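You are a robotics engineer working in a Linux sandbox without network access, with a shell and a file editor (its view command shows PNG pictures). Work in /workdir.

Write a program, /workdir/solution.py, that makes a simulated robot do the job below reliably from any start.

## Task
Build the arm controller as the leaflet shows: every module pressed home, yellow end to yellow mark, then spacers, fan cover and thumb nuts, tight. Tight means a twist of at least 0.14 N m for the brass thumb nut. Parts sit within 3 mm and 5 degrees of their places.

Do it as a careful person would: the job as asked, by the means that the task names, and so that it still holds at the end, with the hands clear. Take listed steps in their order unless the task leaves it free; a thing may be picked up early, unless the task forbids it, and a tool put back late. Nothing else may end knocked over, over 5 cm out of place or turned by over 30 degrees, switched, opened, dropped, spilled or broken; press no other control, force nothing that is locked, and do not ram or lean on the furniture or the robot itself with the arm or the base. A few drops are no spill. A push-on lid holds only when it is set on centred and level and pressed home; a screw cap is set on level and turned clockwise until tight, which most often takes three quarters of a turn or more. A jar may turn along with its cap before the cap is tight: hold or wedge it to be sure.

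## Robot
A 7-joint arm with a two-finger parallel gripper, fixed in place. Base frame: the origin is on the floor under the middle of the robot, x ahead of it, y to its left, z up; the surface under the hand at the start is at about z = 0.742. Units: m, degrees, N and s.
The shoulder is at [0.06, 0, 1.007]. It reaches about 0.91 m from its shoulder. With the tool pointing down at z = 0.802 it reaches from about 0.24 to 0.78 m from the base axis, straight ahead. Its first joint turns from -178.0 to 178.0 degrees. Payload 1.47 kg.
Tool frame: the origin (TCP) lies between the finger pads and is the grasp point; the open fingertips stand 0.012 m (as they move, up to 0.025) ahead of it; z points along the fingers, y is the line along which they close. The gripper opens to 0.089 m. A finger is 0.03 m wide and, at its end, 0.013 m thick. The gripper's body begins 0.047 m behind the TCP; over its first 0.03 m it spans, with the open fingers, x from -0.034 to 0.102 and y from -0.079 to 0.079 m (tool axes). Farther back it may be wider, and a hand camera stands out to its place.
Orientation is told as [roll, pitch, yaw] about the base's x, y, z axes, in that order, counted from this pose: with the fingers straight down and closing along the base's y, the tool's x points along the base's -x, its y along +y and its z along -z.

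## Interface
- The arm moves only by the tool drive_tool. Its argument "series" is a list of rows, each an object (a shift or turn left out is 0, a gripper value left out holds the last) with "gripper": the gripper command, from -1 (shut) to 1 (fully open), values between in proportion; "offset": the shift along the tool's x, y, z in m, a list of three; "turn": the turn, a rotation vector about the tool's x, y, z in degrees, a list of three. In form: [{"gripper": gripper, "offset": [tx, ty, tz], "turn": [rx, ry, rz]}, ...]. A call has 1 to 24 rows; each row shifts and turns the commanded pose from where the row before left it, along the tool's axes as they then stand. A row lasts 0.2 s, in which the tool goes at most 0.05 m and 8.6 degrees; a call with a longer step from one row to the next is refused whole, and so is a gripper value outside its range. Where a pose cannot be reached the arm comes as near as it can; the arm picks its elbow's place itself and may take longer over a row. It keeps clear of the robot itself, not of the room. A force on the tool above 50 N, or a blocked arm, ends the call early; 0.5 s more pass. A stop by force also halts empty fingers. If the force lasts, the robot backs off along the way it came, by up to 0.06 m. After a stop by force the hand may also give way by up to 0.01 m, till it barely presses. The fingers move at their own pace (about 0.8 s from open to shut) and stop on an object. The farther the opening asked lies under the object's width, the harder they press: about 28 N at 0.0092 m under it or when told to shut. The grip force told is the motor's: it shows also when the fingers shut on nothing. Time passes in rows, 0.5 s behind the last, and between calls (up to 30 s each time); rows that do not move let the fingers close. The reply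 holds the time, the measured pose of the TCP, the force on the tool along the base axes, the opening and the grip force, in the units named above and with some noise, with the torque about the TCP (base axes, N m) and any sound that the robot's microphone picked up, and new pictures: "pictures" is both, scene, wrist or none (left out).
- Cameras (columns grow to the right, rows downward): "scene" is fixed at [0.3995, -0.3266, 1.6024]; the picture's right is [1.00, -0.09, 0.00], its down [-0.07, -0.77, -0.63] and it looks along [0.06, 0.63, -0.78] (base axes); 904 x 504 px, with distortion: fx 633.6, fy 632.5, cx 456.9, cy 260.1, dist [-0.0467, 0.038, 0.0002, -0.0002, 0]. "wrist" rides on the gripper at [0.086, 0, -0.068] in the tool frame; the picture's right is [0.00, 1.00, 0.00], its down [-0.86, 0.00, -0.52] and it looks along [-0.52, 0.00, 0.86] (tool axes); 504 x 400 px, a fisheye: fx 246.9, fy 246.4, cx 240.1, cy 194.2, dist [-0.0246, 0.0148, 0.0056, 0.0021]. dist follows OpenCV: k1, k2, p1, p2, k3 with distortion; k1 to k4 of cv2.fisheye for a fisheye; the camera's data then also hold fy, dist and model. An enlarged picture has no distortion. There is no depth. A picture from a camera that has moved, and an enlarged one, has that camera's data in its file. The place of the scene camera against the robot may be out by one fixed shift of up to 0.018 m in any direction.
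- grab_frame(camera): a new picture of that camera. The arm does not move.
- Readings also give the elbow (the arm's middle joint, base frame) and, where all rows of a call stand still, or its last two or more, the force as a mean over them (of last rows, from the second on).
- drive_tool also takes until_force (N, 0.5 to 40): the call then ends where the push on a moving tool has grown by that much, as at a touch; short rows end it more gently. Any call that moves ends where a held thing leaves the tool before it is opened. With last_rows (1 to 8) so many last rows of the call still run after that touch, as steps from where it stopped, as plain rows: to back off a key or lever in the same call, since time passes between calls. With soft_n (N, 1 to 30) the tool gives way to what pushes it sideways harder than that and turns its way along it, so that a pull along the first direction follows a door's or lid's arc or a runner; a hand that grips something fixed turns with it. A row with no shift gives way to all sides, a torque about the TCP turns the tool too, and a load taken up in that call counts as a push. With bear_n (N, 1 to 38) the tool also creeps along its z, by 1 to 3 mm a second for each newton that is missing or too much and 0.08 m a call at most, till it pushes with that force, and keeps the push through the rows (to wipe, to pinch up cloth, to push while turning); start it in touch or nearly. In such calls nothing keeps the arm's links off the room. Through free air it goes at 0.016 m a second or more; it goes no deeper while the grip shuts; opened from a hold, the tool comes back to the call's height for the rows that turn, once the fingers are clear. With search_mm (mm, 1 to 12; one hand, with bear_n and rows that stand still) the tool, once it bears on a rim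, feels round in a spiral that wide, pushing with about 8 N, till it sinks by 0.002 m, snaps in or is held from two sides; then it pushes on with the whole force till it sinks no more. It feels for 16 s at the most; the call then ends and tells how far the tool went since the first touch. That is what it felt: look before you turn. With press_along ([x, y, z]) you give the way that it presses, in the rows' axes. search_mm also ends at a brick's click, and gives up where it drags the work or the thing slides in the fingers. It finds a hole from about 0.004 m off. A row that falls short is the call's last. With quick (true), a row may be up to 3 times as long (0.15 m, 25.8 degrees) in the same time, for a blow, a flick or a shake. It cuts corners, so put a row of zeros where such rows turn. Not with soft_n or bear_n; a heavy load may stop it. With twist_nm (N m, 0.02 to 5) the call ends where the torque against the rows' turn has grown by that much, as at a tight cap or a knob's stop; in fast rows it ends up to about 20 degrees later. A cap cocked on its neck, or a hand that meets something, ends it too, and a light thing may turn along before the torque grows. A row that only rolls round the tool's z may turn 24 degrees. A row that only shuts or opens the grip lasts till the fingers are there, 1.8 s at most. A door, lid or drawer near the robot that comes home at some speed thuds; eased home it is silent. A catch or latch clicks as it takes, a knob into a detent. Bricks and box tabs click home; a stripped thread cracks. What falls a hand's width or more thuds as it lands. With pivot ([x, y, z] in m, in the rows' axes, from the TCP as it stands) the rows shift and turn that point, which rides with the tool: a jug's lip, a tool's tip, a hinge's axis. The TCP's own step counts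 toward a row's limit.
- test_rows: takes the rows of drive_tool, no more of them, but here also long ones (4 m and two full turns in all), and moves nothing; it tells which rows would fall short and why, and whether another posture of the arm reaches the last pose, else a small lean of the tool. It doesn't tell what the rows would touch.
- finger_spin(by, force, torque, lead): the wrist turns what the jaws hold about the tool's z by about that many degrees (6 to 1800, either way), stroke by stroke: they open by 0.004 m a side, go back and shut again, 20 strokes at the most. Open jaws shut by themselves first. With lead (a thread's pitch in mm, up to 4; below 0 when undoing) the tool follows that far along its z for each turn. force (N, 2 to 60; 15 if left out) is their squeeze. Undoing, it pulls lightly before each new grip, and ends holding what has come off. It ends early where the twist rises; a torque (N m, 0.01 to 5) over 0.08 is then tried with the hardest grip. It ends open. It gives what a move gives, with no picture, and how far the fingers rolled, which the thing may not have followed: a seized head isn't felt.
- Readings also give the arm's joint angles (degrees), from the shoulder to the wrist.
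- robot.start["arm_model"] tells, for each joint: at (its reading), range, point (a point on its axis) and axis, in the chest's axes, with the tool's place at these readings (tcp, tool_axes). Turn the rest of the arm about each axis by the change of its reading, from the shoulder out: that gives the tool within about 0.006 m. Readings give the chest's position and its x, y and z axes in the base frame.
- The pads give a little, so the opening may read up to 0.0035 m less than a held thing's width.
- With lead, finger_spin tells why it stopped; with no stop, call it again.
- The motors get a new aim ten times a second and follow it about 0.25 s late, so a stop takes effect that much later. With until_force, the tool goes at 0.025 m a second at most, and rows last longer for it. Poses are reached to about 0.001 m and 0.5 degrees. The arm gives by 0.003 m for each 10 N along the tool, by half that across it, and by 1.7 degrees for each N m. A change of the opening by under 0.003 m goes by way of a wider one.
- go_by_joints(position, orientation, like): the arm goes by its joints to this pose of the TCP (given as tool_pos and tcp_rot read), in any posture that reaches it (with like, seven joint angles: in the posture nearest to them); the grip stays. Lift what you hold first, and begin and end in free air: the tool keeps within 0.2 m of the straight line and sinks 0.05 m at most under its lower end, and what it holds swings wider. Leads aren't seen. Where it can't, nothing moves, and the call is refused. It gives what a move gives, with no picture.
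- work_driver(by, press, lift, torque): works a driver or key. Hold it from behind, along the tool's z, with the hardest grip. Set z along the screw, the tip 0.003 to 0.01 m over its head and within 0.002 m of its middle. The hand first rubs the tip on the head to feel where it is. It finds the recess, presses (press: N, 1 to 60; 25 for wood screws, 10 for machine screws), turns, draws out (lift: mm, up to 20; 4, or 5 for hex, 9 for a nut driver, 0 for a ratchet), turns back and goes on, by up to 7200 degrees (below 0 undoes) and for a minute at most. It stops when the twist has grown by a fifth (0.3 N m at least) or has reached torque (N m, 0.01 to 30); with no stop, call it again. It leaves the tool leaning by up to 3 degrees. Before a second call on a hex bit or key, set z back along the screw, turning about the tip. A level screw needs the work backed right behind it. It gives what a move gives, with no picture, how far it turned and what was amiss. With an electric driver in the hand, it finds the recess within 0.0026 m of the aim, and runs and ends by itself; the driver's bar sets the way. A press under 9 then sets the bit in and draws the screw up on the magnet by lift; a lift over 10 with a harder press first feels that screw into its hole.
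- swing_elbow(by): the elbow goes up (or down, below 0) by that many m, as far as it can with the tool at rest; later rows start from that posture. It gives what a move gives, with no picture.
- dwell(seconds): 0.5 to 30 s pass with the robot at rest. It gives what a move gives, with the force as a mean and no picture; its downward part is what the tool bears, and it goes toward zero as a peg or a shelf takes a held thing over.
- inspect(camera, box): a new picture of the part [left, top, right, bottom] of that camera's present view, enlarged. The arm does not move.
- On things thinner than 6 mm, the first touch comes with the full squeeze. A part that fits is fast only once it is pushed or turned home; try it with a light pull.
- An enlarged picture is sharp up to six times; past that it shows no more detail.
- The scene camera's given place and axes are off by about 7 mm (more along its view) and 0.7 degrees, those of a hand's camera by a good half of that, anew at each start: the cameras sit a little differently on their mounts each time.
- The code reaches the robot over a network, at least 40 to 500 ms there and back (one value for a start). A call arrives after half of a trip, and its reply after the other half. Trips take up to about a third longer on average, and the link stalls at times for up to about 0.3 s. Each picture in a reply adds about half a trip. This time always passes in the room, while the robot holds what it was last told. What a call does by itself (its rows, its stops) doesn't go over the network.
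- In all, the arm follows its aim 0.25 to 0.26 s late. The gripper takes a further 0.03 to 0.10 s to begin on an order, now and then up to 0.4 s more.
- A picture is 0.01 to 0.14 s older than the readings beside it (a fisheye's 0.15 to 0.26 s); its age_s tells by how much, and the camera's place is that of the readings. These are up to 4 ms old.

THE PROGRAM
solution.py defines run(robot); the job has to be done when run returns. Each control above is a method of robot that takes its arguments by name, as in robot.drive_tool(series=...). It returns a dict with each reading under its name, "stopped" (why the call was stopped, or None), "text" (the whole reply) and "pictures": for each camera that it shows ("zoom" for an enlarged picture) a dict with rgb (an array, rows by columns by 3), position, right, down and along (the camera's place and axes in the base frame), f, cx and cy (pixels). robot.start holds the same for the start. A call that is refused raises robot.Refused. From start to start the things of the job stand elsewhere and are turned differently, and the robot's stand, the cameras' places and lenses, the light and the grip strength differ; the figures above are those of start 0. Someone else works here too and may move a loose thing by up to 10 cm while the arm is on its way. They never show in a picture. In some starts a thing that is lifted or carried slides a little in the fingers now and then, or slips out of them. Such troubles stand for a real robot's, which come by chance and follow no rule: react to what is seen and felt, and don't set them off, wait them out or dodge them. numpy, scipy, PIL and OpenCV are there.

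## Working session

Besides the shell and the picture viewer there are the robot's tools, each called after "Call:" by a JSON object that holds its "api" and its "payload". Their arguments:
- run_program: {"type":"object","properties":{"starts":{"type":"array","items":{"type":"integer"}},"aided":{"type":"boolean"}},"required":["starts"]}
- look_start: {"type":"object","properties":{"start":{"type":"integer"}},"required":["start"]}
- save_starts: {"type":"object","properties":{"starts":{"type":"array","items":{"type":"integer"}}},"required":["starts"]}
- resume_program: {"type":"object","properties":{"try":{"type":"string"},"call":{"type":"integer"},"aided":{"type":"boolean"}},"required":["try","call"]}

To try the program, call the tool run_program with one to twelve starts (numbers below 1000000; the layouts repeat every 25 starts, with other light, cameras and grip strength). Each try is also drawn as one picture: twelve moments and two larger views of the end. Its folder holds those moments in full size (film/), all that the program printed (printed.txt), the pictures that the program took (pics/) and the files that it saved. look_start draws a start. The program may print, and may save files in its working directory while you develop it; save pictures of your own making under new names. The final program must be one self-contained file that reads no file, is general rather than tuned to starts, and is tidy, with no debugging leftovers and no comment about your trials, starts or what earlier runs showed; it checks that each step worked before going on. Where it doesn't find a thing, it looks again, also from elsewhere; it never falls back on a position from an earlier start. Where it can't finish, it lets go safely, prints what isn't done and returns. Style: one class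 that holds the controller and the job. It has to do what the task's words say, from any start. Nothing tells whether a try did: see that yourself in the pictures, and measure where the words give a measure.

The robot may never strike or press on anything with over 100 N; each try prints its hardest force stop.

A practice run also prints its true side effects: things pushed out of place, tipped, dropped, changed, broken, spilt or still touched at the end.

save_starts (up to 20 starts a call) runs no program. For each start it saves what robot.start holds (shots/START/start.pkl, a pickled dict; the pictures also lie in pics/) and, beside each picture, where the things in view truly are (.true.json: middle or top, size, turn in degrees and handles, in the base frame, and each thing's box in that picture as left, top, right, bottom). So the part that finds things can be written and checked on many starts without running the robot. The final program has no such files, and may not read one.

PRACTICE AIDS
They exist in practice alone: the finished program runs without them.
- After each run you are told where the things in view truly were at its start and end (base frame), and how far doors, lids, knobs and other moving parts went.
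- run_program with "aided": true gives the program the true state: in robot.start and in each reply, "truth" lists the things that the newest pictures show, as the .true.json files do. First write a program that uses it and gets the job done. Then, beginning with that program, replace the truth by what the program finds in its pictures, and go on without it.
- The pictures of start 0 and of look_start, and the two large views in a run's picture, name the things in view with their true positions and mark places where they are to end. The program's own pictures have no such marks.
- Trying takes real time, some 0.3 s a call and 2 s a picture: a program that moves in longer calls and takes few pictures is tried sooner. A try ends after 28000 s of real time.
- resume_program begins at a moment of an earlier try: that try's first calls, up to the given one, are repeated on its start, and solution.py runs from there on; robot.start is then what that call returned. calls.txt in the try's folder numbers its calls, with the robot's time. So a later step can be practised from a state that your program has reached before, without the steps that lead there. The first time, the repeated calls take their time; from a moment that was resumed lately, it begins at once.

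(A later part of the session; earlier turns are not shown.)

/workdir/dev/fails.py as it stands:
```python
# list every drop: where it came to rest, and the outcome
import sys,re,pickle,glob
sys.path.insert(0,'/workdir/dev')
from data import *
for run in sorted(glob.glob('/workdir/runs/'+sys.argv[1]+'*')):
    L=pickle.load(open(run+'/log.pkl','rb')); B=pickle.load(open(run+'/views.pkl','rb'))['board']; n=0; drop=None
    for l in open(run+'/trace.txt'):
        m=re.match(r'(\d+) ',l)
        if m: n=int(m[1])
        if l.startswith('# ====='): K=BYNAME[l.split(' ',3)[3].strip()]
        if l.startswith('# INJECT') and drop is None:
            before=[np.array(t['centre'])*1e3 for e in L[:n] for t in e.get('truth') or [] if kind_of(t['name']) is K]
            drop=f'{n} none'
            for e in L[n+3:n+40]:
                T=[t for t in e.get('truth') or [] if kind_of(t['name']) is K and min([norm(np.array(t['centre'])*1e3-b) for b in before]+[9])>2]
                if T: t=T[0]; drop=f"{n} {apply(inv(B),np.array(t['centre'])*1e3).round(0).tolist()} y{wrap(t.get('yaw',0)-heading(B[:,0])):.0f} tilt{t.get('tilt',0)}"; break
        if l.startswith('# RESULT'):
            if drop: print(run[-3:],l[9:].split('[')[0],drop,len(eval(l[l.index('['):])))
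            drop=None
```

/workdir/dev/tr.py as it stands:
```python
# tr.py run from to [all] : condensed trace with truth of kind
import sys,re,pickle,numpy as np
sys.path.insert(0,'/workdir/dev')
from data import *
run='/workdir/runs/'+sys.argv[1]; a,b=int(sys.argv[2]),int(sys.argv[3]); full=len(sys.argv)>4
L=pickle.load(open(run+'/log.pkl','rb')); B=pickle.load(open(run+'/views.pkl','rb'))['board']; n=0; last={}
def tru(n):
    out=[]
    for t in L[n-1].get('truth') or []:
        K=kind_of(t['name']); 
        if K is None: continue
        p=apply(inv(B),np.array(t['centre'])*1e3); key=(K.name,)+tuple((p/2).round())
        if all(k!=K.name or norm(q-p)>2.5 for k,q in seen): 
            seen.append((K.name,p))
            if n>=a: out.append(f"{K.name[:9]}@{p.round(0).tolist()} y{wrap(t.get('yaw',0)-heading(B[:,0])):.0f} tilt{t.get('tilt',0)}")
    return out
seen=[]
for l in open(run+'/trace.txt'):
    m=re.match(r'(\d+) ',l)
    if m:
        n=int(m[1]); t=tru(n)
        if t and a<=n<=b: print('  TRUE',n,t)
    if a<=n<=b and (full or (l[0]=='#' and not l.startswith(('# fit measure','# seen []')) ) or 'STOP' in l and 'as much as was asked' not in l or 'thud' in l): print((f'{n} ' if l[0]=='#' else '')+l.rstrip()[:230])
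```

```bash
cd /workdir; python dev/tr.py 018_start125 1 215 | cut -c1-250 | head -c 9000
```

```text
  TRUE 1 ['spacer@[30.0, 99.0, 5.0] y146 tilt0', 'spacer@[-258.0, 129.0, 5.0] y-151 tilt0', 'spacer@[55.0, 142.0, 5.0] y-110 tilt0', 'spacer@[-327.0, 257.0, 5.0] y-6 tilt0', 'fan cover@[-223.0, -51.0, 0.0] y89 tilt0', 'red drive@[115.0, 142.0, 0.0] y
5 # fit <genexpr> board q0.97 [0.55, -1.12, 5.57, 0.02, -0.64, 0.14]
5 # fit <genexpr> board q0.69 [-0.53, 1.11, 5.62, 0.01, 0.66, 0.15]
5 # fit find_bench leaflet q0.86 [-2.64, -1.04, 1.8, 0.1, 0.1, 0.06]
17 # fit calibrate board q0.89 [-3.24, 3.71, -0.41, -0.0, -0.0, -0.1]
17 # fit calibrate board q0.87 [0.05, -0.02, 0.1, 0.0, -0.0, -0.14]
17 # fit find_bench leaflet q0.87 [-1.43, -0.85, 1.48, -0.21, -0.03, -0.02]
20 # seen ['spacer@[-326.0, 257.0] y46 m0.89 t1.29']
23 # seen ['spacer@[-259.0, 128.0] y45 m0.92 t1.42', 'thumb nut@[-326.0, 126.0] y44 m0.88 t1.38', 'blue proc@[-282.0, 12.0] y89 m0.33 t0.57']
26 # seen ['orange re@[-125.0, -111.0] y85 m0.85 t1.23', 'fan cover@[-223.0, -51.0] y89 m0.72 t1.18']
29 # seen ['orange re@[-124.0, -112.0] y83 m0.78 t1.07', 'blue proc@[-41.0, -116.0] y-12 m0.94 t1.26']
32 # seen ['thumb nut@[-154.0, 138.0] y44 m0.88 t1.38', 'green plu@[-109.0, 108.0] y84 m0.64 t1.10', 'spacer@[30.0, 99.0] y45 m0.95 t1.40']
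35 # seen ['spacer@[55.0, 142.0] y47 m0.98 t1.48', 'spacer@[30.0, 99.0] y41 m0.90 t1.40', 'purple dr@[155.0, 6.0] y-54 m0.89 t1.05', 'red drive@[115.0, 142.0] y45 m0.95 t1.18', 'teal powe@[215.0, 121.0] y-96 m0.84 t1.12']
38 # seen ['thumb nut@[29.0, -127.0] y47 m0.82 t1.25', 'green plu@[145.0, -138.0] y162 m0.86 t1.29', 'purple dr@[156.0, 6.0] y-53 m0.87 t1.09', 'blue proc@[-41.0, -116.0] y-12 m0.90 t1.20']
41 # seen ['purple dr@[156.0, 6.0] y-52 m0.85 t1.11', 'orange re@[252.0, 20.0] y99 m1.00 t1.34', 'purple dr@[242.0, -51.0] y-131 m0.87 t1.16', 'black rad@[320.0, -24.0] y52 m0.96 t1.19']
44 # seen ['orange re@[251.0, 21.0] y96 m0.89 t1.30', 'black rad@[320.0, -23.0] y53 m0.83 t1.13', 'red drive@[250.0, 199.0] y116 m0.88 t1.09', 'teal powe@[216.0, 122.0] y-95 m0.77 t0.95', 'thumb nut@[300.0, 110.0] y45 m1.00 t1.50']
47 # seen ['red drive@[250.0, 199.0] y116 m0.97 t1.23']
56 # ===== 0 red driver
59 # seen ['spacer@[55.0, 142.0] y45 m0.86 t1.34', 'red drive@[115.0, 142.0] y45 m0.93 t1.25']
  TRUE 60 ['red drive@[167.0, 88.0, 0.0] y41 tilt0']
63 # fit pick red driver q0.47 [-0.0, 0.01, 0.67, 0.0, 0.0, 0.02]
63 # support 0.00
63 # support 0.99
63 # !!!!! the red driver is not where it was
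64 # ===== 0 red driver
84 # board search vote 0.86 None
87 # seen ['spacer@[55.0, 142.0] y45 m0.85 t1.35', 'red drive@[167.0, 88.0] y41 m0.85 t1.26']
90 # seen ['spacer@[55.0, 142.0] y42 m0.91 t1.41', 'red drive@[167.0, 88.0] y41 m0.91 t1.32', 'spacer@[30.0, 99.0] y44 m0.82 t1.32', 'purple dr@[156.0, 7.0] y-54 m0.78 t1.06', 'red drive@[250.0, 199.0] y116 m0.88 t1.25', 'teal powe@[
93 # seen ['red drive@[167.0, 88.0] y41 m0.91 t1.18', 'teal powe@[216.0, 121.0] y-96 m0.78 t1.06']
99 # studied red drive@[167.0, 88.0] y41 t1.20 q0.97 z1.5 ['red ']
104 # fit pick red driver q0.87 [0.15, 0.12, -0.96, -0.0, -0.0, 0.1]
104 # support 0.97
104 # support 0.98
  TRUE 108 ['red drive@[166.0, 87.0, 65.0] y41 tilt0']
  TRUE 109 ['red drive@[-52.0, 36.0, 63.0] y0 tilt0']
  TRUE 112 ['red drive@[-52.0, 36.0, 22.0] y0 tilt0']
118 # miss [-0.08, 0.44, 10.53]
  TRUE 119 ['red drive@[-51.0, 36.0, 14.0] y0 tilt0']
119 # sunk [-0.08, 0.04, 0.83] True
121 # RESULT 0 red driver None True ['the red driver is not where it was']
130 # check red driver [np.float64(0.96), np.float64(0.96), np.float64(0.99)]
130 # ===== 1 purple driver
133 # seen ['purple dr@[156.0, 6.0] y-53 m0.88 t1.16']
137 # fit pick purple driver q0.87 [-0.03, 0.11, -0.06, -0.0, 0.0, 0.14]
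137 # support 0.96
137 # support 0.98
  TRUE 142 ['purple dr@[157.0, 4.0, 65.0] y-54 tilt0']
142 # INJECT board [100.0, 21.0, 91.0]
  TRUE 143 ['purple dr@[337.0, 64.0, 1.0] y141 tilt106']
  TRUE 144 ['purple dr@[24.0, 189.0, -742.0] y41 tilt180']
144 drive series=1 g=0.0 t265.1 [554.8, 214.9, 843.3] [0.0, -0.2, -74.5] gap 0.0 ['heard: thud']
144 # !!!!! a move ended early: injected: the held thing left the tool
144 # ===== 1 purple driver
153 # board search vote 0.20 None
156 # seen ['spacer@[30.0, 99.0] y44 m0.94 t1.44', 'green plu@[144.0, -138.0] y163 m0.87 t1.28', 'spacer@[55.0, 142.0] y45 m0.93 t1.39']
159 # seen ['thumb nut@[29.0, -127.0] y44 m0.88 t1.38']
168 # seen ['orange re@[-124.0, -111.0] y86 m0.87 t1.33']
174 # seen ['spacer@[30.0, 99.0] y45 m0.92 t1.42', 'spacer@[55.0, 141.0] y45 m0.92 t1.39']
177 # seen ['spacer@[55.0, 142.0] y46 m0.99 t1.49', 'spacer@[30.0, 99.0] y41 m0.88 t1.38', 'teal powe@[216.0, 121.0] y-96 m0.84 t1.09']
180 # seen ['thumb nut@[28.0, -127.0] y46 m0.81 t1.19', 'green plu@[144.0, -138.0] y162 m0.85 t1.29', 'blue proc@[-42.0, -116.0] y-12 m0.92 t1.23', 'purple dr@[242.0, -51.0] y-132 m0.76 t0.99']
183 # seen ['thumb nut@[29.0, -127.0] y29 m0.97 t1.47', 'blue proc@[-41.0, -116.0] y-12 m0.88 t1.21']
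186 # seen ['thumb nut@[-154.0, 138.0] y44 m0.89 t1.39', 'green plu@[-109.0, 108.0] y83 m0.72 t1.19', 'spacer@[30.0, 99.0] y46 m0.97 t1.39']
189 # seen ['fan cover@[-222.0, -51.0] y89 m0.46 t0.86']
197 # studied black rad@[-227.0, -52.0] y-159 up-0.95 t0.87 q0.59 z10.5 ['red ', 'purp', 'teal', 'blac', 'blue', 'oran']
200 # seen ['orange re@[-281.0, -117.0] y180 m0.34 t0.69', 'fan cover@[-223.0, -51.0] y89 m0.68 t1.08']
211 # studied blue proc@[-299.0, -156.0] y-116 up0.03 t-0.00 q0.15 z-0.2 ['red ', 'purp', 'teal', 'blac', 'blue', 'oran', 'gree', 'spac', 'thum']
211 # Traceback (most recent call last):
211 # RESULT 1 purple driver board False ['a move ended early: injected: the held t', "LookupError('search cut short')"]
```

```bash
cd /workdir; grep -h "board search" runs/018_start12[569]/trace.txt | cut -c1-150 | head -70
```

```text
# board search vote 0.86 None
# board search vote 0.20 None
# board search vote 0.22 None
# board search vote 2.85 ('purple dr@[91.0, 21.0] y-48 t1.15', 'z11.0', 'q0.97')
# board search vote 0.20 None
# board search vote 0.25 None
# board search vote 0.84 None
# board search vote 2.83 ('teal powe@[54.0, -3.0] y-0 up0.98 t1.19', 'z16.0', 'q0.89')
# board search vote 0.20 None
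# board search vote 0.21 None
# board search vote 2.52 ('black rad@[132.0, 28.0] y43 up-1.00 t1.25', 'z-3.0', 'q0.96')
# board search vote 0.84 None
# board search vote 0.13 None
# board search vote 0.24 None
# board search vote 0.65 None
# board search vote 0.10 None
# board search vote 1.59 ('spacer@[17.0, 99.0] y118 up0.00 t1.27', 'z-5.0', 'q0.97')
# board search vote 0.11 None
# board search vote 2.88 ('red drive@[18.0, 15.0] y104 up-0.21 t1.23', 'z8.0', 'q0.98')
# board search vote 0.12 None
# board search vote 0.12 None
# board search vote 0.10 None
# board search vote 0.09 None
# board search vote 0.12 None
# board search vote 0.10 None
# board search vote 2.63 ('purple dr@[49.0, 88.0] y97 up-0.44 t1.21', 'z-2.0', 'q0.98')
# board search vote 0.19 None
# board search vote 0.17 None
# board search vote 0.89 None
# board search vote 0.96 None
# board search vote 0.63 None
# board search vote 0.11 None
# board search vote 0.99 None
# board search vote 2.94 ('orange re@[82.0, -32.0] y-60 up-0.02 t1.18', 'z9.0', 'q0.93')
# board search vote 0.98 None
# board search vote 1.33 ('green plu@[56.0, 101.0] y137 up-0.03 t1.24', 'z-3.0', 'q0.94')
# board search vote 0.95 None
# board search vote 0.05 None
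# board search vote 2.59 ('spacer@[-73.0, -56.0] y-168 up0.00 t1.22', 'z7.0', 'q0.96')
# board search vote 2.02 ('red drive@[-6.0, 93.0] y-83 up-0.14 t1.09', 'z-1.0', 'q0.98')
# board search vote 0.21 None
# board search vote 0.98 ('purple dr@[55.0, 105.0] y-18 up-0.21 t1.23', 'z-4.0', 'q0.98')
# board search vote 0.24 None
# board search vote 0.92 ('purple dr@[157.0, 62.0] y70 up0.93 t0.97', 'z1.0', 'q0.80')
# board search vote 0.53 None
# board search vote 2.85 ('purple dr@[-20.0, 6.0] y2 up-0.39 t1.17', 'z10.0', 'q0.97')
# board search vote 0.23 None
# board search vote 0.97 ('purple dr@[144.0, 64.0] y-16 up0.92 t0.77', 'z9.0', 'q0.66')
# board search vote 0.96 ('purple dr@[144.0, 64.0] y-22 up0.82 t0.87', 'z7.0', 'q0.68')
# board search vote 0.36 None
# board search vote 0.15 None
# board search vote 0.89 None
# board search vote 0.18 None
# board search vote 0.77 None
# board search vote 0.93 None
# board search vote 2.60 ('teal powe@[121.0, 45.0] y159 up-0.70 t1.14', 'z-0.0', 'q0.93')
# board search vote 0.13 None
# board search vote 0.13 None
# board search vote 2.84 ('black rad@[77.0, -33.0] y-10 up-1.00 t1.19', 'z8.0', 'q0.95')
# board search vote 0.82 None
# board search vote 1.70 ('blue proc@[154.0, -35.0] y9 up-0.99 t1.16', 'z-5.0', 'q0.99')
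# board search vote 0.94 None
# board search vote 0.98 None
# board search vote 0.97 None
# board search vote 0.12 None
# board search vote 1.34 ('orange re@[43.0, -94.0] y171 up-0.00 t1.18', 'z-2.0', 'q0.94')
# board search vote 0.99 None
# board search vote 2.61 ('green plu@[-48.0, -43.0] y-1 up0.84 t1.16', 'z17.0', 'q0.92')
# board search vote 0.95 ('green plu@[-149.0, -45.0] y85 t1.22', 'z-0.0', 'q0.98')
# board search vote 0.16 None
```

```bash
cd /workdir; mkdir -p keep; python dev/fails.py 018 | cut -c1-120; for r in runs/018*; do tail -1 $r/trace.txt; done; du -sh runs/018_start125
```

```text
125 1 purple driver board False  142 [24.0, 189.0, -742.0] y41 tilt180 2
125 2 purple driver board True  252 [92.0, 21.0, 11.0] y-49 tilt0 1
125 4 teal power module hover True  446 [54.0, -3.0, 15.0] y0 tilt11 1
125 5 black radio module board False  590 [132.0, 29.0, -4.0] y-137 tilt180 3
125 7 orange relay board False  767 [100.0, -579.0, -745.0] y-145 tilt90 2
125 9 green plug board True  946 [-54.0, 125.0, -1.0] y147 tilt0 1
125 11 spacer board False  1072 [17.0, 98.0, -4.0] y118 tilt90 2
126 2 purple driver board False  417 [49.0, 87.0, -2.0] y97 tilt117 2
126 6 blue processor board True  713 [11.0, 128.0, -4.0] y-125 tilt0 1
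126 8 orange relay hover False  931 [83.0, -33.0, 9.0] y-166 tilt90 3
126 9 green plug board False  1107 [56.0, 101.0, -4.0] y137 tilt90 2
126 11 spacer hover False  1290 [-73.0, -56.0, 7.0] y12 tilt90 5
127 0 red driver board False  64 [46.0, 30.0, 18.0] y-180 tilt180 5
127 2 purple driver board True  175 [93.0, 147.0, -6.0] y-134 tilt102 3
127 3 red driver hover False  759 [49.0, 28.0, 55.0] y-180 tilt179 5
127 6 blue processor hover False  1015 [-50.0, -3.0, 14.0] y0 tilt20 2
127 8 orange relay board False  1313 [119.0, 43.0, -3.0] y-2 tilt90 2
127 9 green plug hover False  1514 [-47.0, -43.0, 16.0] y-180 tilt31 5
127 11 spacer board True  1714 [57.0, -120.0, -6.0] y118 tilt90 4
127 12 spacer board True  1943 [88.0, 58.0, 14.0] y56 tilt0 4
127 13 spacer board True  2375 [-121.0, -35.0, 3.0] y97 tilt0 3
129 0 red driver board False  68 [-6.0, 93.0, -1.0] y-78 tilt99 2
129 1 purple driver board False  215 [56.0, 105.0, -4.0] y-18 tilt102 5
129 3 red driver board True  657 [21.0, 144.0, -4.0] y-72 tilt102 1
129 4 teal power module board False  816 [121.0, 44.0, 0.0] y159 tilt135 2
129 6 blue processor board True  1139 [155.0, -35.0, -5.0] y-171 tilt173 1
129 7 orange relay board True  1257 [45.0, 110.0, -3.0] y39 tilt90 1
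129 8 orange relay board False  1398 [43.0, -94.0, -2.0] y-177 tilt90 2
129 9 green plug hover True  1526 [-48.0, -43.0, 17.0] y179 tilt33 1
129 11 spacer hover False  1860 [-87.0, 58.0, 16.0] y174 tilt0 5
130 4 teal power module board False  195 [10.0, -95.0, -1.0] y153 tilt0 5
130 7 orange relay board True  998 [94.0, -151.0, -3.0] y60 tilt90 1
130 9 green plug board True  1136 [-46.0, -62.0, 10.0] y16 tilt0 1
130 10 green plug board True  1285 [156.0, -61.0, -1.0] y-168 tilt90 2
130 11 spacer hover True  1393 [-87.0, 58.0, 16.0] y-160 tilt0 1
130 12 spacer board True  1534 [121.0, 55.0, -2.0] y88 tilt99 3
130 13 spacer hover True  1746 none 2
132 0 red driver hover True  106 [-49.0, 36.0, 20.0] y0 tilt11 1
132 5 black radio module board True  1036 [19.0, -94.0, -3.0] y93 tilt0 1
132 7 orange relay board False  1197 [86.0, -13.0, 12.0] y115 tilt180 5
132 9 green plug board True  1320 [-3.0, 59.0, 11.0] y-138 tilt0 2
132 11 spacer board False  1543 [-90.0, 108.0, -3.0] y-10 tilt90 2
134 0 red driver hover False  71 [-45.0, 35.0, 19.0] y3 tilt33 2
134 1 purple driver board True  230 [195.0, -26.0, -4.0] y-153 tilt102 1
134 2 purple driver board True  420 [152.0, -50.0, 0.0] y-50 tilt0 3
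134 4 teal power module board True  538 [65.0, -29.0, 10.0] y-16 tilt180 2
134 5 black radio module board False  964 [-117.0, 64.0, -1.0] y120 tilt161 2
134 7 orange relay board False  1173 [-173.0, -97.0, -3.0] y127 tilt90 2
134 8 orange relay board False  1385 [640.0, -191.0, -745.0] y-161 tilt90 5
134 9 green plug board False  1591 [85.0, -27.0, 10.0] y-147 tilt0 2
134 11 spacer board True  1762 [-88.0, 58.0, 16.0] y-165 tilt0 1
137 0 red driver board False  68 [-36.0, 95.0, -4.0] y-179 tilt102 2
137 1 purple driver board False  224 [358.0, -876.0, -746.0] y-20 tilt102 2
137 3 red driver board True  565 [-179.0, -39.0, -2.0] y-50 tilt117 2
137 4 teal power module board False  736 [146.0, -7.0, -2.0] y-129 tilt121 2
137 5 black radio module board False  894 [126.0, 35.0, -4.0] y103 tilt180 2
137 11 spacer hover True  1593 [-88.0, 58.0, 16.0] y-108 tilt0 1
# real 4677 cpu 972
# real 6130 cpu 1395
# real 11069 cpu 3360
# real 8800 cpu 2293
# real 8849 cpu 2260
# real 9158 cpu 2591
# real 8726 cpu 2247
# real 8925 cpu 2392
98M	runs/018_start125
```

```bash
cd /workdir; f(){ python dev/tr.py $1 $2 $3 | grep -v "# support\|# fit pick\|# check" | cut -c1-200 | head -${4:-30}; echo; }; f 018_start125 586 713 44;  f 018_start125 1070 1214 30
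```

```text
  TRUE 590 ['black rad@[322.0, -25.0, 60.0] y52 tilt0']
590 # INJECT board [78.0, 14.0, 85.0]
  TRUE 591 ['black rad@[135.0, 29.0, -2.0] y-141 tilt174']
  TRUE 592 ['black rad@[132.0, 29.0, -4.0] y-137 tilt180']
592 # !!!!! a move ended early: injected: the held thing left the tool
593 # ===== 4 black radio module
613 # board search vote 2.52 ('black rad@[132.0, 28.0] y43 up-1.00 t1.25', 'z-3.0', 'q0.96')
613 # moving black rad@[132.0, 28.0] y43 up-1.00 t1.25 ([-0.0, -0.0, -0.0, -0.0, 2.0, -18.0, 1.0], 'room', 5, 'w', 19, 'fall', np.float64(0.0), 'lean', 178)
  TRUE 623 ['black rad@[131.0, 27.0, 63.0] y-137 tilt180']
  TRUE 624 ['black rad@[175.0, -6.0, 59.0] y49 tilt178']
  TRUE 625 ['black rad@[175.0, -4.0, 20.0] y49 tilt178']
  TRUE 626 ['black rad@[176.0, -5.0, -4.0] y49 tilt178']
647 # board search vote 0.84 None
650 # seen ['orange re@[251.0, 20.0] y99 m1.00 t1.42', 'black rad@[176.0, -6.0] y-132 m0.86 t0.87', 'green plu@[144.0, -138.0] y162 m0.96 t1.38']
653 # seen ['green plu@[145.0, -138.0] y162 m0.75 t1.23']
656 # seen ['thumb nut@[29.0, -127.0] y35 m0.85 t1.35']
659 # seen ['fan cover@[-223.0, -50.0] y89 m0.70 t0.99']
665 # seen ['black rad@[349.0, 153.0] y90 m0.34 t0.57']
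668 # seen ['orange re@[344.0, -131.0] y93 m0.34 t0.74']
676 # studied blue proc@[350.0, -130.0] y-22 up0.25 t0.00 q0.18 z-0.4 ['blac', 'blue', 'oran', 'gree', 'spac', 'thum']
679 # seen ['orange re@[251.0, 21.0] y99 m1.00 t1.45', 'green plu@[144.0, -138.0] y162 m0.96 t1.38', 'black rad@[176.0, -6.0] y48 m0.87 t0.89']
682 # seen ['thumb nut@[300.0, 110.0] y41 m0.86 t1.36']
690 # studied black rad@[353.0, 59.0] y13 up-0.01 t0.00 q0.11 z-0.0 ['blac', 'blue', 'gree', 'spac']
693 # seen ['orange re@[-124.0, -111.0] y86 m0.74 t1.17']
696 # seen ['thumb nut@[301.0, 110.0] y40 m0.86 t1.36']
704 # studied blue proc@[352.0, 34.0] y-39 up0.28 t0.00 q0.18 z0.1 ['blac', 'blue', 'oran', 'spac']
710 # seen ['thumb nut@[29.0, -127.0] y31 m0.91 t1.41']
713 # Traceback (most recent call last):
713 # RESULT 5 black radio module board False ['the fingers met something on their way t', 'a move ended early: injected: the held t', "LookupError('search cut short')"]

  TRUE 1072 ['spacer@[31.0, 100.0, 69.0] y146 tilt0']
1072 # INJECT board [-87.0, 58.0, 106.0]
  TRUE 1073 ['spacer@[17.0, 98.0, -4.0] y118 tilt90']
1074 # !!!!! a move ended early: injected: the held thing left the tool
1074 # ===== 8 spacer
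1093 # board search vote 1.59 ('spacer@[17.0, 99.0] y118 up0.00 t1.27', 'z-5.0', 'q0.97')
1093 # moving spacer@[17.0, 99.0] y118 up0.00 t1.27 ([-0.0, -0.0, -0.0, 0.0, 3.0, -20.0, 1.0], 'room', 4, 'w', 14, 'fall', np.float64(0.0), 'lean', 90)
  TRUE 1102 ['spacer@[16.0, 98.0, 60.0] y117 tilt90']
  TRUE 1103 ['spacer@[129.0, 46.0, 87.0] y41 tilt89']
  TRUE 1104 ['spacer@[235.0, -52.0, 63.0] y-39 tilt90']
  TRUE 1105 ['spacer@[235.0, -52.0, 22.0] y-39 tilt90']
  TRUE 1106 ['spacer@[235.0, -52.0, -4.0] y-40 tilt90']
1117 # board search vote 0.11 None
1120 # seen ['spacer@[174.0, -13.0] y45 m0.31 t0.81', 'spacer@[230.0, -56.0] y45 m0.55 t0.90']
1130 # studied spacer@[345.0, 240.0] y44 t0.00 q0.15 z0.0 ['spac']
1133 # seen ['thumb nut@[301.0, 110.0] y42 m0.90 t1.40']
1141 # studied spacer@[352.0, 83.0] y46 t0.00 q0.11 z0.0 ['spac']
1144 # seen ['thumb nut@[300.0, 110.0] y42 m0.90 t1.40']
1152 # studied spacer@[352.0, 72.0] y-133 up0.99 t0.00 q0.16 z-1.1 ['spac']
1155 # seen ['thumb nut@[300.0, 110.0] y40 m0.92 t1.42']
1163 # studied spacer@[352.0, 58.0] y-49 up0.97 t0.00 q0.16 z-4.2 ['spac']
1169 # seen ['spacer@[153.0, -176.0] y45 m0.30 t0.80']
1177 # studied spacer@[195.0, -185.0] y-180 up-0.06 t0.00 q0.15 z-0.9 ['spac', 'thum']
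1180 # seen ['spacer@[228.0, -59.0] y45 m0.57 t0.88']
1186 # seen ['spacer@[174.0, -13.0] y45 m0.33 t0.83']
1197 # studied spacer@[177.0, -5.0] y132 up-0.30 t0.75 q0.66 z-3.6 ['spac']
1203 # seen ['thumb nut@[300.0, 110.0] y41 m0.85 t1.35', 'spacer@[346.0, 54.0] y45 m0.31 t0.81']
1211 # studied spacer@[345.0, 53.0] y-133 up-0.19 t0.00 q0.17 z6.2 ['spac']
1214 # seen ['spacer@[132.0, -176.0] y45 m0.30 t0.80']
1214 # Traceback (most recent call last):
```

```bash
cd /workdir; f(){ python dev/tr.py $1 $2 $3 | grep -v "# support\|# fit pick\|# check\|# seen\|=====" | sed 's/np.float64//g; s/a move ended early: //; s/; the commanded pose.*//' | cut -c1-190 | head -${4:-30}; echo; }; declare -f f > tmp/f.sh; f 018_start126 56 363 42;  f 018_start126 1288 1330 30
```

```text
  TRUE 68 ['red drive@[-28.0, -126.0, 65.0] y-9 tilt1']
  TRUE 69 ['red drive@[18.0, 14.0, 7.0] y104 tilt102']
69 drive series=6 t135.2 [433.6, 350.3, 843.0] [0.0, 0.2, -45.2] gap 0.3 STOP stopped in row 6: the held thing left the tool
69 # !!!!! stopped in row 6: the held thing left the tool
70 go_by_joints  t136.3 [433.6, 350.2, 843.0] [0.0, 0.2, -45.2] gap 0.3 STOP the held thing left the tool
70 # !!!!! the held thing left the tool
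90 # board search vote 2.88 ('red drive@[18.0, 15.0] y104 up-0.21 t1.23', 'z8.0', 'q0.98')
90 # moving red drive@[18.0, 15.0] y104 up-0.21 t1.23 ([-0.0, 0.0, -0.0, -0.0, 11.0, -0.0, 0.0], 'room', 3, 'w', 21, 'fall', (0.0), 'lean', 102)
  TRUE 98 ['red drive@[18.0, 14.0, 73.0] y100 tilt102']
  TRUE 99 ['red drive@[248.0, -54.0, 62.0] y-42 tilt101']
  TRUE 100 ['red drive@[249.0, -55.0, 21.0] y-42 tilt101']
  TRUE 101 ['red drive@[249.0, -55.0, -4.0] y-42 tilt101']
112 # board search vote 0.12 None
131 # studied red drive@[357.0, 246.0] y-43 up-1.00 t0.00 q0.10 z-0.0 ['red ', 'purp', 'teal', 'blac', 'blue', 'oran', 'spac']
  TRUE 143 ['red drive@[256.0, -57.0, -4.0] y-41 tilt102']
  TRUE 144 ['red drive@[310.0, -77.0, -4.0] y-42 tilt102']
145 # studied orange re@[349.0, -64.0] y95 up0.99 t0.00 q0.22 z0.9 ['red ', 'purp', 'teal', 'blac', 'blue', 'oran']
156 # studied orange re@[352.0, -47.0] y-180 t0.00 q0.23 z1.5 ['red ', 'purp', 'teal', 'blac', 'blue', 'oran']
170 # studied red drive@[309.0, -77.0] y-42 up-0.20 t1.16 q0.97 z-0.1 ['red ', 'teal', 'blac', 'blue', 'spac']
170 # moving red drive@[309.0, -77.0] y-42 up-0.20 t1.16 ([0.0, -0.0, -0.0, -0.0, 3.0, -0.0, 0.0], 'room', 8, 'w', 22, 'fall', (0.0), 'lean', 103)
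  TRUE 179 ['red drive@[309.0, -79.0, 60.0] y-41 tilt102']
  TRUE 180 ['red drive@[262.0, -57.0, 60.0] y-38 tilt104']
  TRUE 181 ['red drive@[261.0, -57.0, 21.0] y-38 tilt104']
  TRUE 182 ['red drive@[260.0, -56.0, -3.0] y-38 tilt103']
193 # board search vote 0.12 None
204 # studied red drive@[261.0, -56.0] y-38 up-0.20 t1.18 q0.97 z0.3 ['red ', 'teal', 'blac', 'blue']
204 # moving red drive@[261.0, -56.0] y-38 up-0.20 t1.18 ([-0.0, -0.0, 0.0, -0.0, 3.0, 0.0, 0.0], 'room', 8, 'w', 21, 'fall', (0.0), 'lean', 102)
  TRUE 212 ['red drive@[260.0, -55.0, 63.0] y-37 tilt102']
  TRUE 214 ['red drive@[261.0, -55.0, 24.0] y-38 tilt102']
226 # board search vote 0.10 None
237 # studied red drive@[260.0, -56.0] y-37 up-0.21 t1.18 q0.98 z0.2 ['red ', 'teal', 'blac', 'blue', 'spac']
237 # moving red drive@[260.0, -56.0] y-37 up-0.21 t1.18 ([-12.0, 69.0, -1.0, -0.0, 3.0, 6.0, 0.0], 'room', 8, 'w', 21, 'fall', (1.6), 'lean', 0)
  TRUE 245 ['red drive@[264.0, -51.0, 62.0] y-38 tilt102']
  TRUE 246 ['red drive@[249.0, -43.0, 66.0] y53 tilt21']
  TRUE 247 ['red drive@[248.0, -43.0, 26.0] y53 tilt21']
  TRUE 248 ['red drive@[247.0, -42.0, 2.0] y53 tilt20']
  TRUE 249 ['red drive@[255.0, -46.0, 0.0] y51 tilt0']
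259 # board search vote 0.09 None
271 # studied red drive@[254.0, -46.0] y51 t1.11 q0.91 z1.5 ['red ', 'teal', 'blac', 'blue', 'gree']
  TRUE 281 ['red drive@[278.0, -6.0, -2.0] y-161 tilt117', 'purple dr@[306.0, 10.0, 0.0] y-110 tilt0']
281 # !!!!! the red driver has slipped
282 go_by_joints  t767.1 [592.1, 77.2, 844.4] [0.2, 0.0, -173.9] gap 0.0 STOP the held thing left the tool

  TRUE 1288 ['spacer@[-87.0, 56.0, 83.0] y-52 tilt0']
1290 # INJECT hover [-88.0, 58.0, 86.0]
  TRUE 1291 ['spacer@[-72.0, -56.0, 9.0] y15 tilt91']
1293 # !!!!! the spacer has slipped
1313 # board search vote 2.59 ('spacer@[-73.0, -56.0] y-168 up0.00 t1.22', 'z7.0', 'q0.96')
1313 # moving spacer@[-73.0, -56.0] y-168 up0.00 t1.22 ([-5.0, 68.0, -44.0, 1.0, 2.0, 1.0, 0.0], 'room', 3, 'w', 14, 'fall', (1.3), 'lean', 0)
  TRUE 1323 ['spacer@[-74.0, -51.0, 7.0] y-12 tilt90']
1324 drive series=4 t3318.2 [344.7, 304.7, 785.6] [-1.6, -6.1, 12.0] gap 19.0 F[0.6, 2.7, -1.3] STOP stopped in row 3: the force on the tool passed its limit at 50 N (the readings are from a
1324 # !!!!! stopped in row 3: the force on the tool passed its limit at 50 N (the readings are from after the stop)
  TRUE 1326 ['spacer@[-75.0, -45.0, 7.0] y169 tilt90']
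1326 drive series=2 t3321.6 [343.0, 310.5, 792.6] [-0.9, -6.8, 12.6] gap 6.0 F[0.2, 10.6, 1.0] STOP stopped in row 2: the force on the tool passed its limit at 50 N (the readings are from af
1328 drive series=1 t3324.8 [342.8, 310.4, 792.9] [-0.6, -7.1, 12.6] gap 6.0 F[2.7, 1.8, -2.2] STOP stopped in row 1: the force on the tool passed its limit at 50 N (the readings are from af
1330 drive series=1 t3328.0 [342.6, 310.3, 793.7] [-0.6, -7.3, 12.6] gap 6.0 F[2.1, 3.7, -3.0] STOP stopped in row 1: the force on the tool passed its limit at 50 N (the readings are from af
1330 # RESULT 11 spacer hover False ['the spacer has slipped', 'stopped in row 3: th', 'a move ended early: stopped in row 2: th', 'a move ended early: stopped in row 1: th', 'a move ended e
```

```bash
cd /workdir; . tmp/f.sh; f 018_start127 62 98 16;  f 018_start127 728 895 34; grep -n "limit at" runs/018_start127/trace.txt | cut -c1-200
```

```text
  TRUE 64 ['red drive@[216.0, -22.0, 63.0] y-17 tilt0']
64 # INJECT board [-19.0, 36.0, 91.0]
  TRUE 65 ['red drive@[46.0, 30.0, 18.0] y-180 tilt180']
66 # !!!!! injected: the held thing left the tool
87 # board search vote 2.62 ('red drive@[46.0, 30.0] y-180 up-1.00 t1.12', 'z18.0', 'q0.95')
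87 # moving red drive@[46.0, 30.0] y-180 up-1.00 t1.12 ([-10.0, 69.0, 0.0, -1.0, 8.0, 8.0, 0.0], 'room', 7, 'w', 16, 'fall', (0.5), 'lean', 99)
  TRUE 95 ['red drive@[51.0, 29.0, 82.0] y-179 tilt180']
95 # !!!!! there is no room to put the red driver down
  TRUE 96 ['red drive@[51.0, 30.0, 104.0] y-179 tilt180']
98 # RESULT 0 red driver board False ['injected: the held t', 'there is no room to put the red driver d', 'there is no room to put the red driver d', 'there is no room to put the red driver 

737 # board search vote 0.14 None
747 # studied red drive@[297.0, -30.0] y-20 t1.25 q0.96 z-2.5 ['red ']
  TRUE 756 ['red drive@[298.0, -30.0, 63.0] y-21 tilt0']
  TRUE 757 ['red drive@[51.0, 35.0, 64.0] y0 tilt0']
759 # INJECT hover [52.0, 36.0, 47.0]
  TRUE 760 ['red drive@[50.0, 22.0, 16.0] y179 tilt153', 'red drive@[157.0, 33.0, -3.0] y144 tilt99', 'orange re@[170.0, 7.0, -2.0] y121 tilt0']
  TRUE 762 ['red drive@[49.0, 28.0, 18.0] y-180 tilt180']
762 # !!!!! the red driver has slipped
  TRUE 763 ['red drive@[49.0, 28.0, 55.0] y-180 tilt179']
  TRUE 764 ['red drive@[-5.0, -67.0, 210.0] y-100 tilt168']
  TRUE 767 ['red drive@[151.0, -62.0, 149.0] y-25 tilt138']
769 # refused go_by_joints it found no way there; nothing moved
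  TRUE 770 ['red drive@[-34.0, -60.0, 122.0] y-123 tilt151']
  TRUE 771 ['red drive@[-162.0, -22.0, 148.0] y-174 tilt138']
  TRUE 774 ['red drive@[40.0, -32.0, 88.0] y-106 tilt170']
  TRUE 777 ['red drive@[123.0, -5.0, 51.0] y-31 tilt145']
  TRUE 778 ['red drive@[124.0, -5.0, 27.0] y-31 tilt145']
  TRUE 781 ['red drive@[123.0, -5.0, 86.0] y-31 tilt145']
781 # refused go_by_joints it found no way there; nothing moved
  TRUE 782 ['red drive@[35.0, -49.0, 65.0] y-124 tilt160']
  TRUE 783 ['red drive@[-23.0, -3.0, 86.0] y-161 tilt145']
  TRUE 784 ['red drive@[-22.0, -2.0, 26.0] y-161 tilt145']
786 # board search vote 2.03 ('red drive@[51.0, 34.0] y1 up-0.97 t0.84', 'z6.0', 'q0.77')
786 # moving red drive@[51.0, 34.0] y1 up-0.97 t0.84 ([1.0, 67.0, -3.0, -0.0, 9.0, 19.0, 0.0], 'room', 2, 'w', 16, 'fall', (0.0), 'lean', 100)
  TRUE 787 ['red drive@[11.0, 1.0, 54.0] y-83 tilt162']
  TRUE 788 ['red drive@[36.0, 41.0, 44.0] y-1 tilt179']
  TRUE 789 ['red drive@[84.0, 104.0, -5.0] y154 tilt101']
797 drive series=4 t1952.4 [453.5, -91.8, 781.3] [0.9, -0.5, -90.0] gap 17.0 F[4.6, 0.6, 0.7] Mz-0.15 STOP stopped in row 3: the force on the tool passed its limit at 61 N (the readings are 
797 # !!!!! stopped in row 3: the force on the tool passed its limit at 61 N (the readings are from after the stop)
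799 drive series=9 t1955.2 [453.8, -94.8, 784.0] [1.5, 9.4, -95.5] gap 19.7 F[3.0, -1.0, -2.6] Mz0.75 STOP stopped in row 4: the force on the tool passed its limit at 68 N (the readings are 
  TRUE 801 ['purple dr@[17.0, 40.0, 14.0] y0 tilt24']
801 drive series=6 t1957.9 [453.9, -98.1, 786.6] [1.9, 20.8, -102.5] gap 19.7 F[4.9, -1.9, -3.6] Mz0.76 STOP stopped in row 4: the held thing left the tool ['stops so far: 2, the hardest at 
  TRUE 802 ['purple dr@[16.0, 41.0, 104.0] y-12 tilt5']
  TRUE 803 ['purple dr@[230.0, 46.0, 91.0] y-79 tilt41']

1022:797 drive series=4 t1952.4 [453.5, -91.8, 781.3] [0.9, -0.5, -90.0] gap 17.0 F[4.6, 0.6, 0.7] Mz-0.15 STOP stopped in row 3: the force on the tool passed its limit at 61 N (the readings are from 
1023:# !!!!! a move ended early: stopped in row 3: the force on the tool passed its limit at 61 N (the readings are from after the stop); the commanded pose is now the measured one
1025:799 drive series=9 t1955.2 [453.8, -94.8, 784.0] [1.5, 9.4, -95.5] gap 19.7 F[3.0, -1.0, -2.6] Mz0.75 STOP stopped in row 4: the force on the tool passed its limit at 68 N (the readings are from 
1137:895 drive series=4 t2229.7 [454.1, -124.0, 785.3] [-0.4, -18.1, 93.6] gap 17.4 F[2.8, -2.1, -1.0] Mz-0.1 STOP stopped in row 3: the force on the tool passed its limit at 54 N (the readings are fr
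1138:# !!!!! a move ended early: stopped in row 3: the force on the tool passed its limit at 54 N (the readings are from after the stop); the commanded pose is now the measured one
```

```bash
cd /workdir; . tmp/f.sh; f 018_start130 193 262 20;  f 018_start132 1195 1229 16; f 018_start129 1704 1864 30; f 018_start137 1646 1740 20
```

```text
  TRUE 195 ['teal powe@[28.0, -91.0, 64.0] y-36 tilt0']
195 # INJECT board [58.0, -46.0, 91.0]
  TRUE 196 ['teal powe@[17.0, -83.0, 4.0] y147 tilt60']
  TRUE 197 ['teal powe@[10.0, -95.0, -1.0] y153 tilt0']
197 # !!!!! injected: the held thing left the tool
  TRUE 213 ['green plu@[-30.0, -101.0, 0.0] y67 tilt0']
215 # board search vote 2.62 ('teal powe@[10.0, -95.0] y154 t1.25', 'z-2.0', 'q0.95')
215 # moving teal powe@[10.0, -95.0] y154 t1.25 ([-0.0, -1.0, 25.0, 0.0, 2.0, -5.0, 0.0], 'room', 8, 'w', 36, 'fall', (0.0), 'lean', 0)
222 # !!!!! the fingers met something on their way to the teal power module
242 # board search vote 2.62 ('teal powe@[10.0, -95.0] y154 t1.16', 'z-2.0', 'q0.88')
242 # moving teal powe@[10.0, -95.0] y154 t1.16 ([0.0, 0.0, 24.0, 0.0, 2.0, -5.0, 1.0], 'room', 8, 'w', 36, 'fall', (0.0), 'lean', 0)
  TRUE 248 ['green plu@[-33.0, -99.0, -1.0] y68 tilt1']
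249 # !!!!! the fingers met something on their way to the teal power module

  TRUE 1197 ['orange re@[182.0, -89.0, 66.0] y-121 tilt0']
1197 # INJECT board [74.0, -52.0, 90.0]
  TRUE 1198 ['orange re@[87.0, -15.0, 14.0] y125 tilt159']
  TRUE 1199 ['orange re@[86.0, -13.0, 12.0] y115 tilt180']
1199 # !!!!! injected: the held thing left the tool
1219 # board search vote 2.91 ('orange re@[86.0, -13.0] y116 up-1.00 t1.16', 'z11.0', 'q0.97')
1219 # moving orange re@[86.0, -13.0] y116 up-1.00 t1.16 ([-22.0, 68.0, -2.0, 0.0, 3.0, 10.0, 0.0], 'room', 2, 'w', 19, 'fall', (0.0), 'lean', 90)
  TRUE 1228 ['orange re@[96.0, -9.0, 76.0] y115 tilt180']
1228 # !!!!! no free way was found
  TRUE 1229 ['orange re@[96.0, -8.0, 108.0] y115 tilt179']
1229 # RESULT 7 orange relay board False ['injected: the held t', 'no free way was found', 'no free way was found', 'no free way was found', 'no free way was found']

  TRUE 1716 ['spacer@[-47.0, 101.0, 70.0] y145 tilt0']
  TRUE 1717 ['spacer@[-77.0, 113.0, 16.0] y-171 tilt142']
  TRUE 1718 ['spacer@[-38.0, 140.0, -4.0] y-67 tilt90']
1719 # !!!!! the spacer has slipped
1720 go_by_joints  t4244.4 [423.1, 393.2, 861.0] [0.0, 0.1, -139.9] gap 0.1 STOP the held thing left the tool
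1720 # !!!!! the held thing left the tool
1729 # board search vote 0.04 None
1743 # studied spacer@[-38.0, 140.0] y-67 up0.00 t1.26 q0.96 z-0.6 ['spac', 'thum']
1743 # moving spacer@[-38.0, 140.0] y-67 up0.00 t1.26 ([-1.0, 66.0, 44.0, -0.0, 2.0, 1.0, 1.0], 'room', 6, 'w', 14, 'fall', (1.4), 'lean', 0)
  TRUE 1752 ['spacer@[-39.0, 138.0, 60.0] y-23 tilt90']
  TRUE 1753 ['spacer@[-139.0, 162.0, 3.0] y-102 tilt95']
  TRUE 1754 ['spacer@[-135.0, 145.0, -4.0] y82 tilt90']
1754 drive series=20 t4328.4 [441.4, 428.3, 852.7] [21.4, -25.3, -106.1] gap 0.0 STOP stopped in row 2: the held thing left the tool
1754 # !!!!! stopped in row 2: the held thing left the tool
1763 # board search vote 0.07 None
1778 # studied spacer@[-135.0, 145.0] y82 up0.02 t1.20 q0.90 z-1.0 ['spac', 'thum']
1778 # moving spacer@[-135.0, 145.0] y82 up0.02 t1.20 ([0.0, 1.0, 0.0, -8.0, 5.0, -25.0, 1.0], 'room', 1, 'w', 14, 'fall', (0.0), 'lean', 90)
  TRUE 1787 ['spacer@[-137.0, 138.0, 61.0] y82 tilt90']
  TRUE 1788 ['spacer@[-139.0, 124.0, 60.0] y-88 tilt90']
  TRUE 1789 ['spacer@[-160.0, 102.0, 62.0] y-131 tilt90']
  TRUE 1790 ['spacer@[-161.0, 102.0, 22.0] y-130 tilt90']
  TRUE 1791 ['spacer@[-160.0, 101.0, -4.0] y-130 tilt90']
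1813 # board search vote 0.98 ('spacer@[-159.0, 102.0] y-129 up0.01 t1.26', 'z-4.0', 'q0.96')
1813 # moving spacer@[-159.0, 102.0] y-129 up0.01 t1.26 ([-19.0, 69.0, 0.0, -0.0, 2.0, 2.0, 0.0], 'room', 3, 'w', 14, 'fall', (0.1), 'lean', 0)
  TRUE 1821 ['spacer@[-154.0, 92.0, 62.0] y-130 tilt90']
  TRUE 1822 ['spacer@[58.0, 82.0, 92.0] y-36 tilt88']
  TRUE 1823 ['spacer@[273.0, 5.0, 70.0] y99 tilt1']
  TRUE 1824 ['spacer@[273.0, 4.0, 30.0] y99 tilt1']
  TRUE 1825 ['spacer@[273.0, 4.0, 5.0] y100 tilt1']
1836 # board search vote 0.08 None

1655 # board search vote 0.13 None
1669 # studied thumb nut@[-213.0, -99.0] y0 up0.03 t-0.00 q0.16 z6.9 ['spac', 'thum']
1680 # studied thumb nut@[-223.0, -105.0] y-0 up0.01 t-0.00 q0.14 z7.0 ['spac', 'thum']
1692 # studied spacer@[213.0, -76.0] y-123 up-0.02 t0.89 q0.66 z1.5 ['spac']
1692 # moving spacer@[213.0, -76.0] y-123 up-0.02 t0.89 ([-0.0, 1.0, 0.0, 0.0, 2.0, -1.0, 0.0], 'room', 7, 'w', 14, 'fall', (0.0), 'lean', 90)
  TRUE 1698 ['teal powe@[215.0, -71.0, 1.0] y-36 tilt17']
1699 # !!!!! the fingers met something on their way to the spacer
1709 # board search vote 0.05 None
1721 # studied spacer@[212.0, -77.0] y64 up0.07 t0.90 q0.68 z-0.1 ['spac']
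1721 # moving spacer@[212.0, -77.0] y64 up0.07 t0.90 ([-4.0, 68.0, -36.0, 2.0, 3.0, -0.0, 0.0], 'room', 2, 'w', 14, 'fall', (1.9), 'lean', 0)
  TRUE 1727 ['teal powe@[218.0, -73.0, 6.0] y-48 tilt38']
  TRUE 1728 ['teal powe@[203.0, -65.0, -1.0] y-47 tilt0']
  TRUE 1730 ['teal powe@[207.0, -53.0, -1.0] y-80 tilt1']
  TRUE 1731 ['teal powe@[206.0, -55.0, 64.0] y-80 tilt1']
  TRUE 1732 ['teal powe@[169.0, -62.0, 63.0] y33 tilt29']
  TRUE 1733 ['teal powe@[197.0, 12.0, 50.0] y138 tilt70']
  TRUE 1734 ['teal powe@[197.0, 12.0, 9.0] y138 tilt70']
1735 # !!!!! something lies where the spacer was to go
  TRUE 1736 ['teal powe@[198.0, 11.0, 100.0] y144 tilt67']
  TRUE 1737 ['teal powe@[279.0, -24.0, 50.0] y136 tilt68']
```

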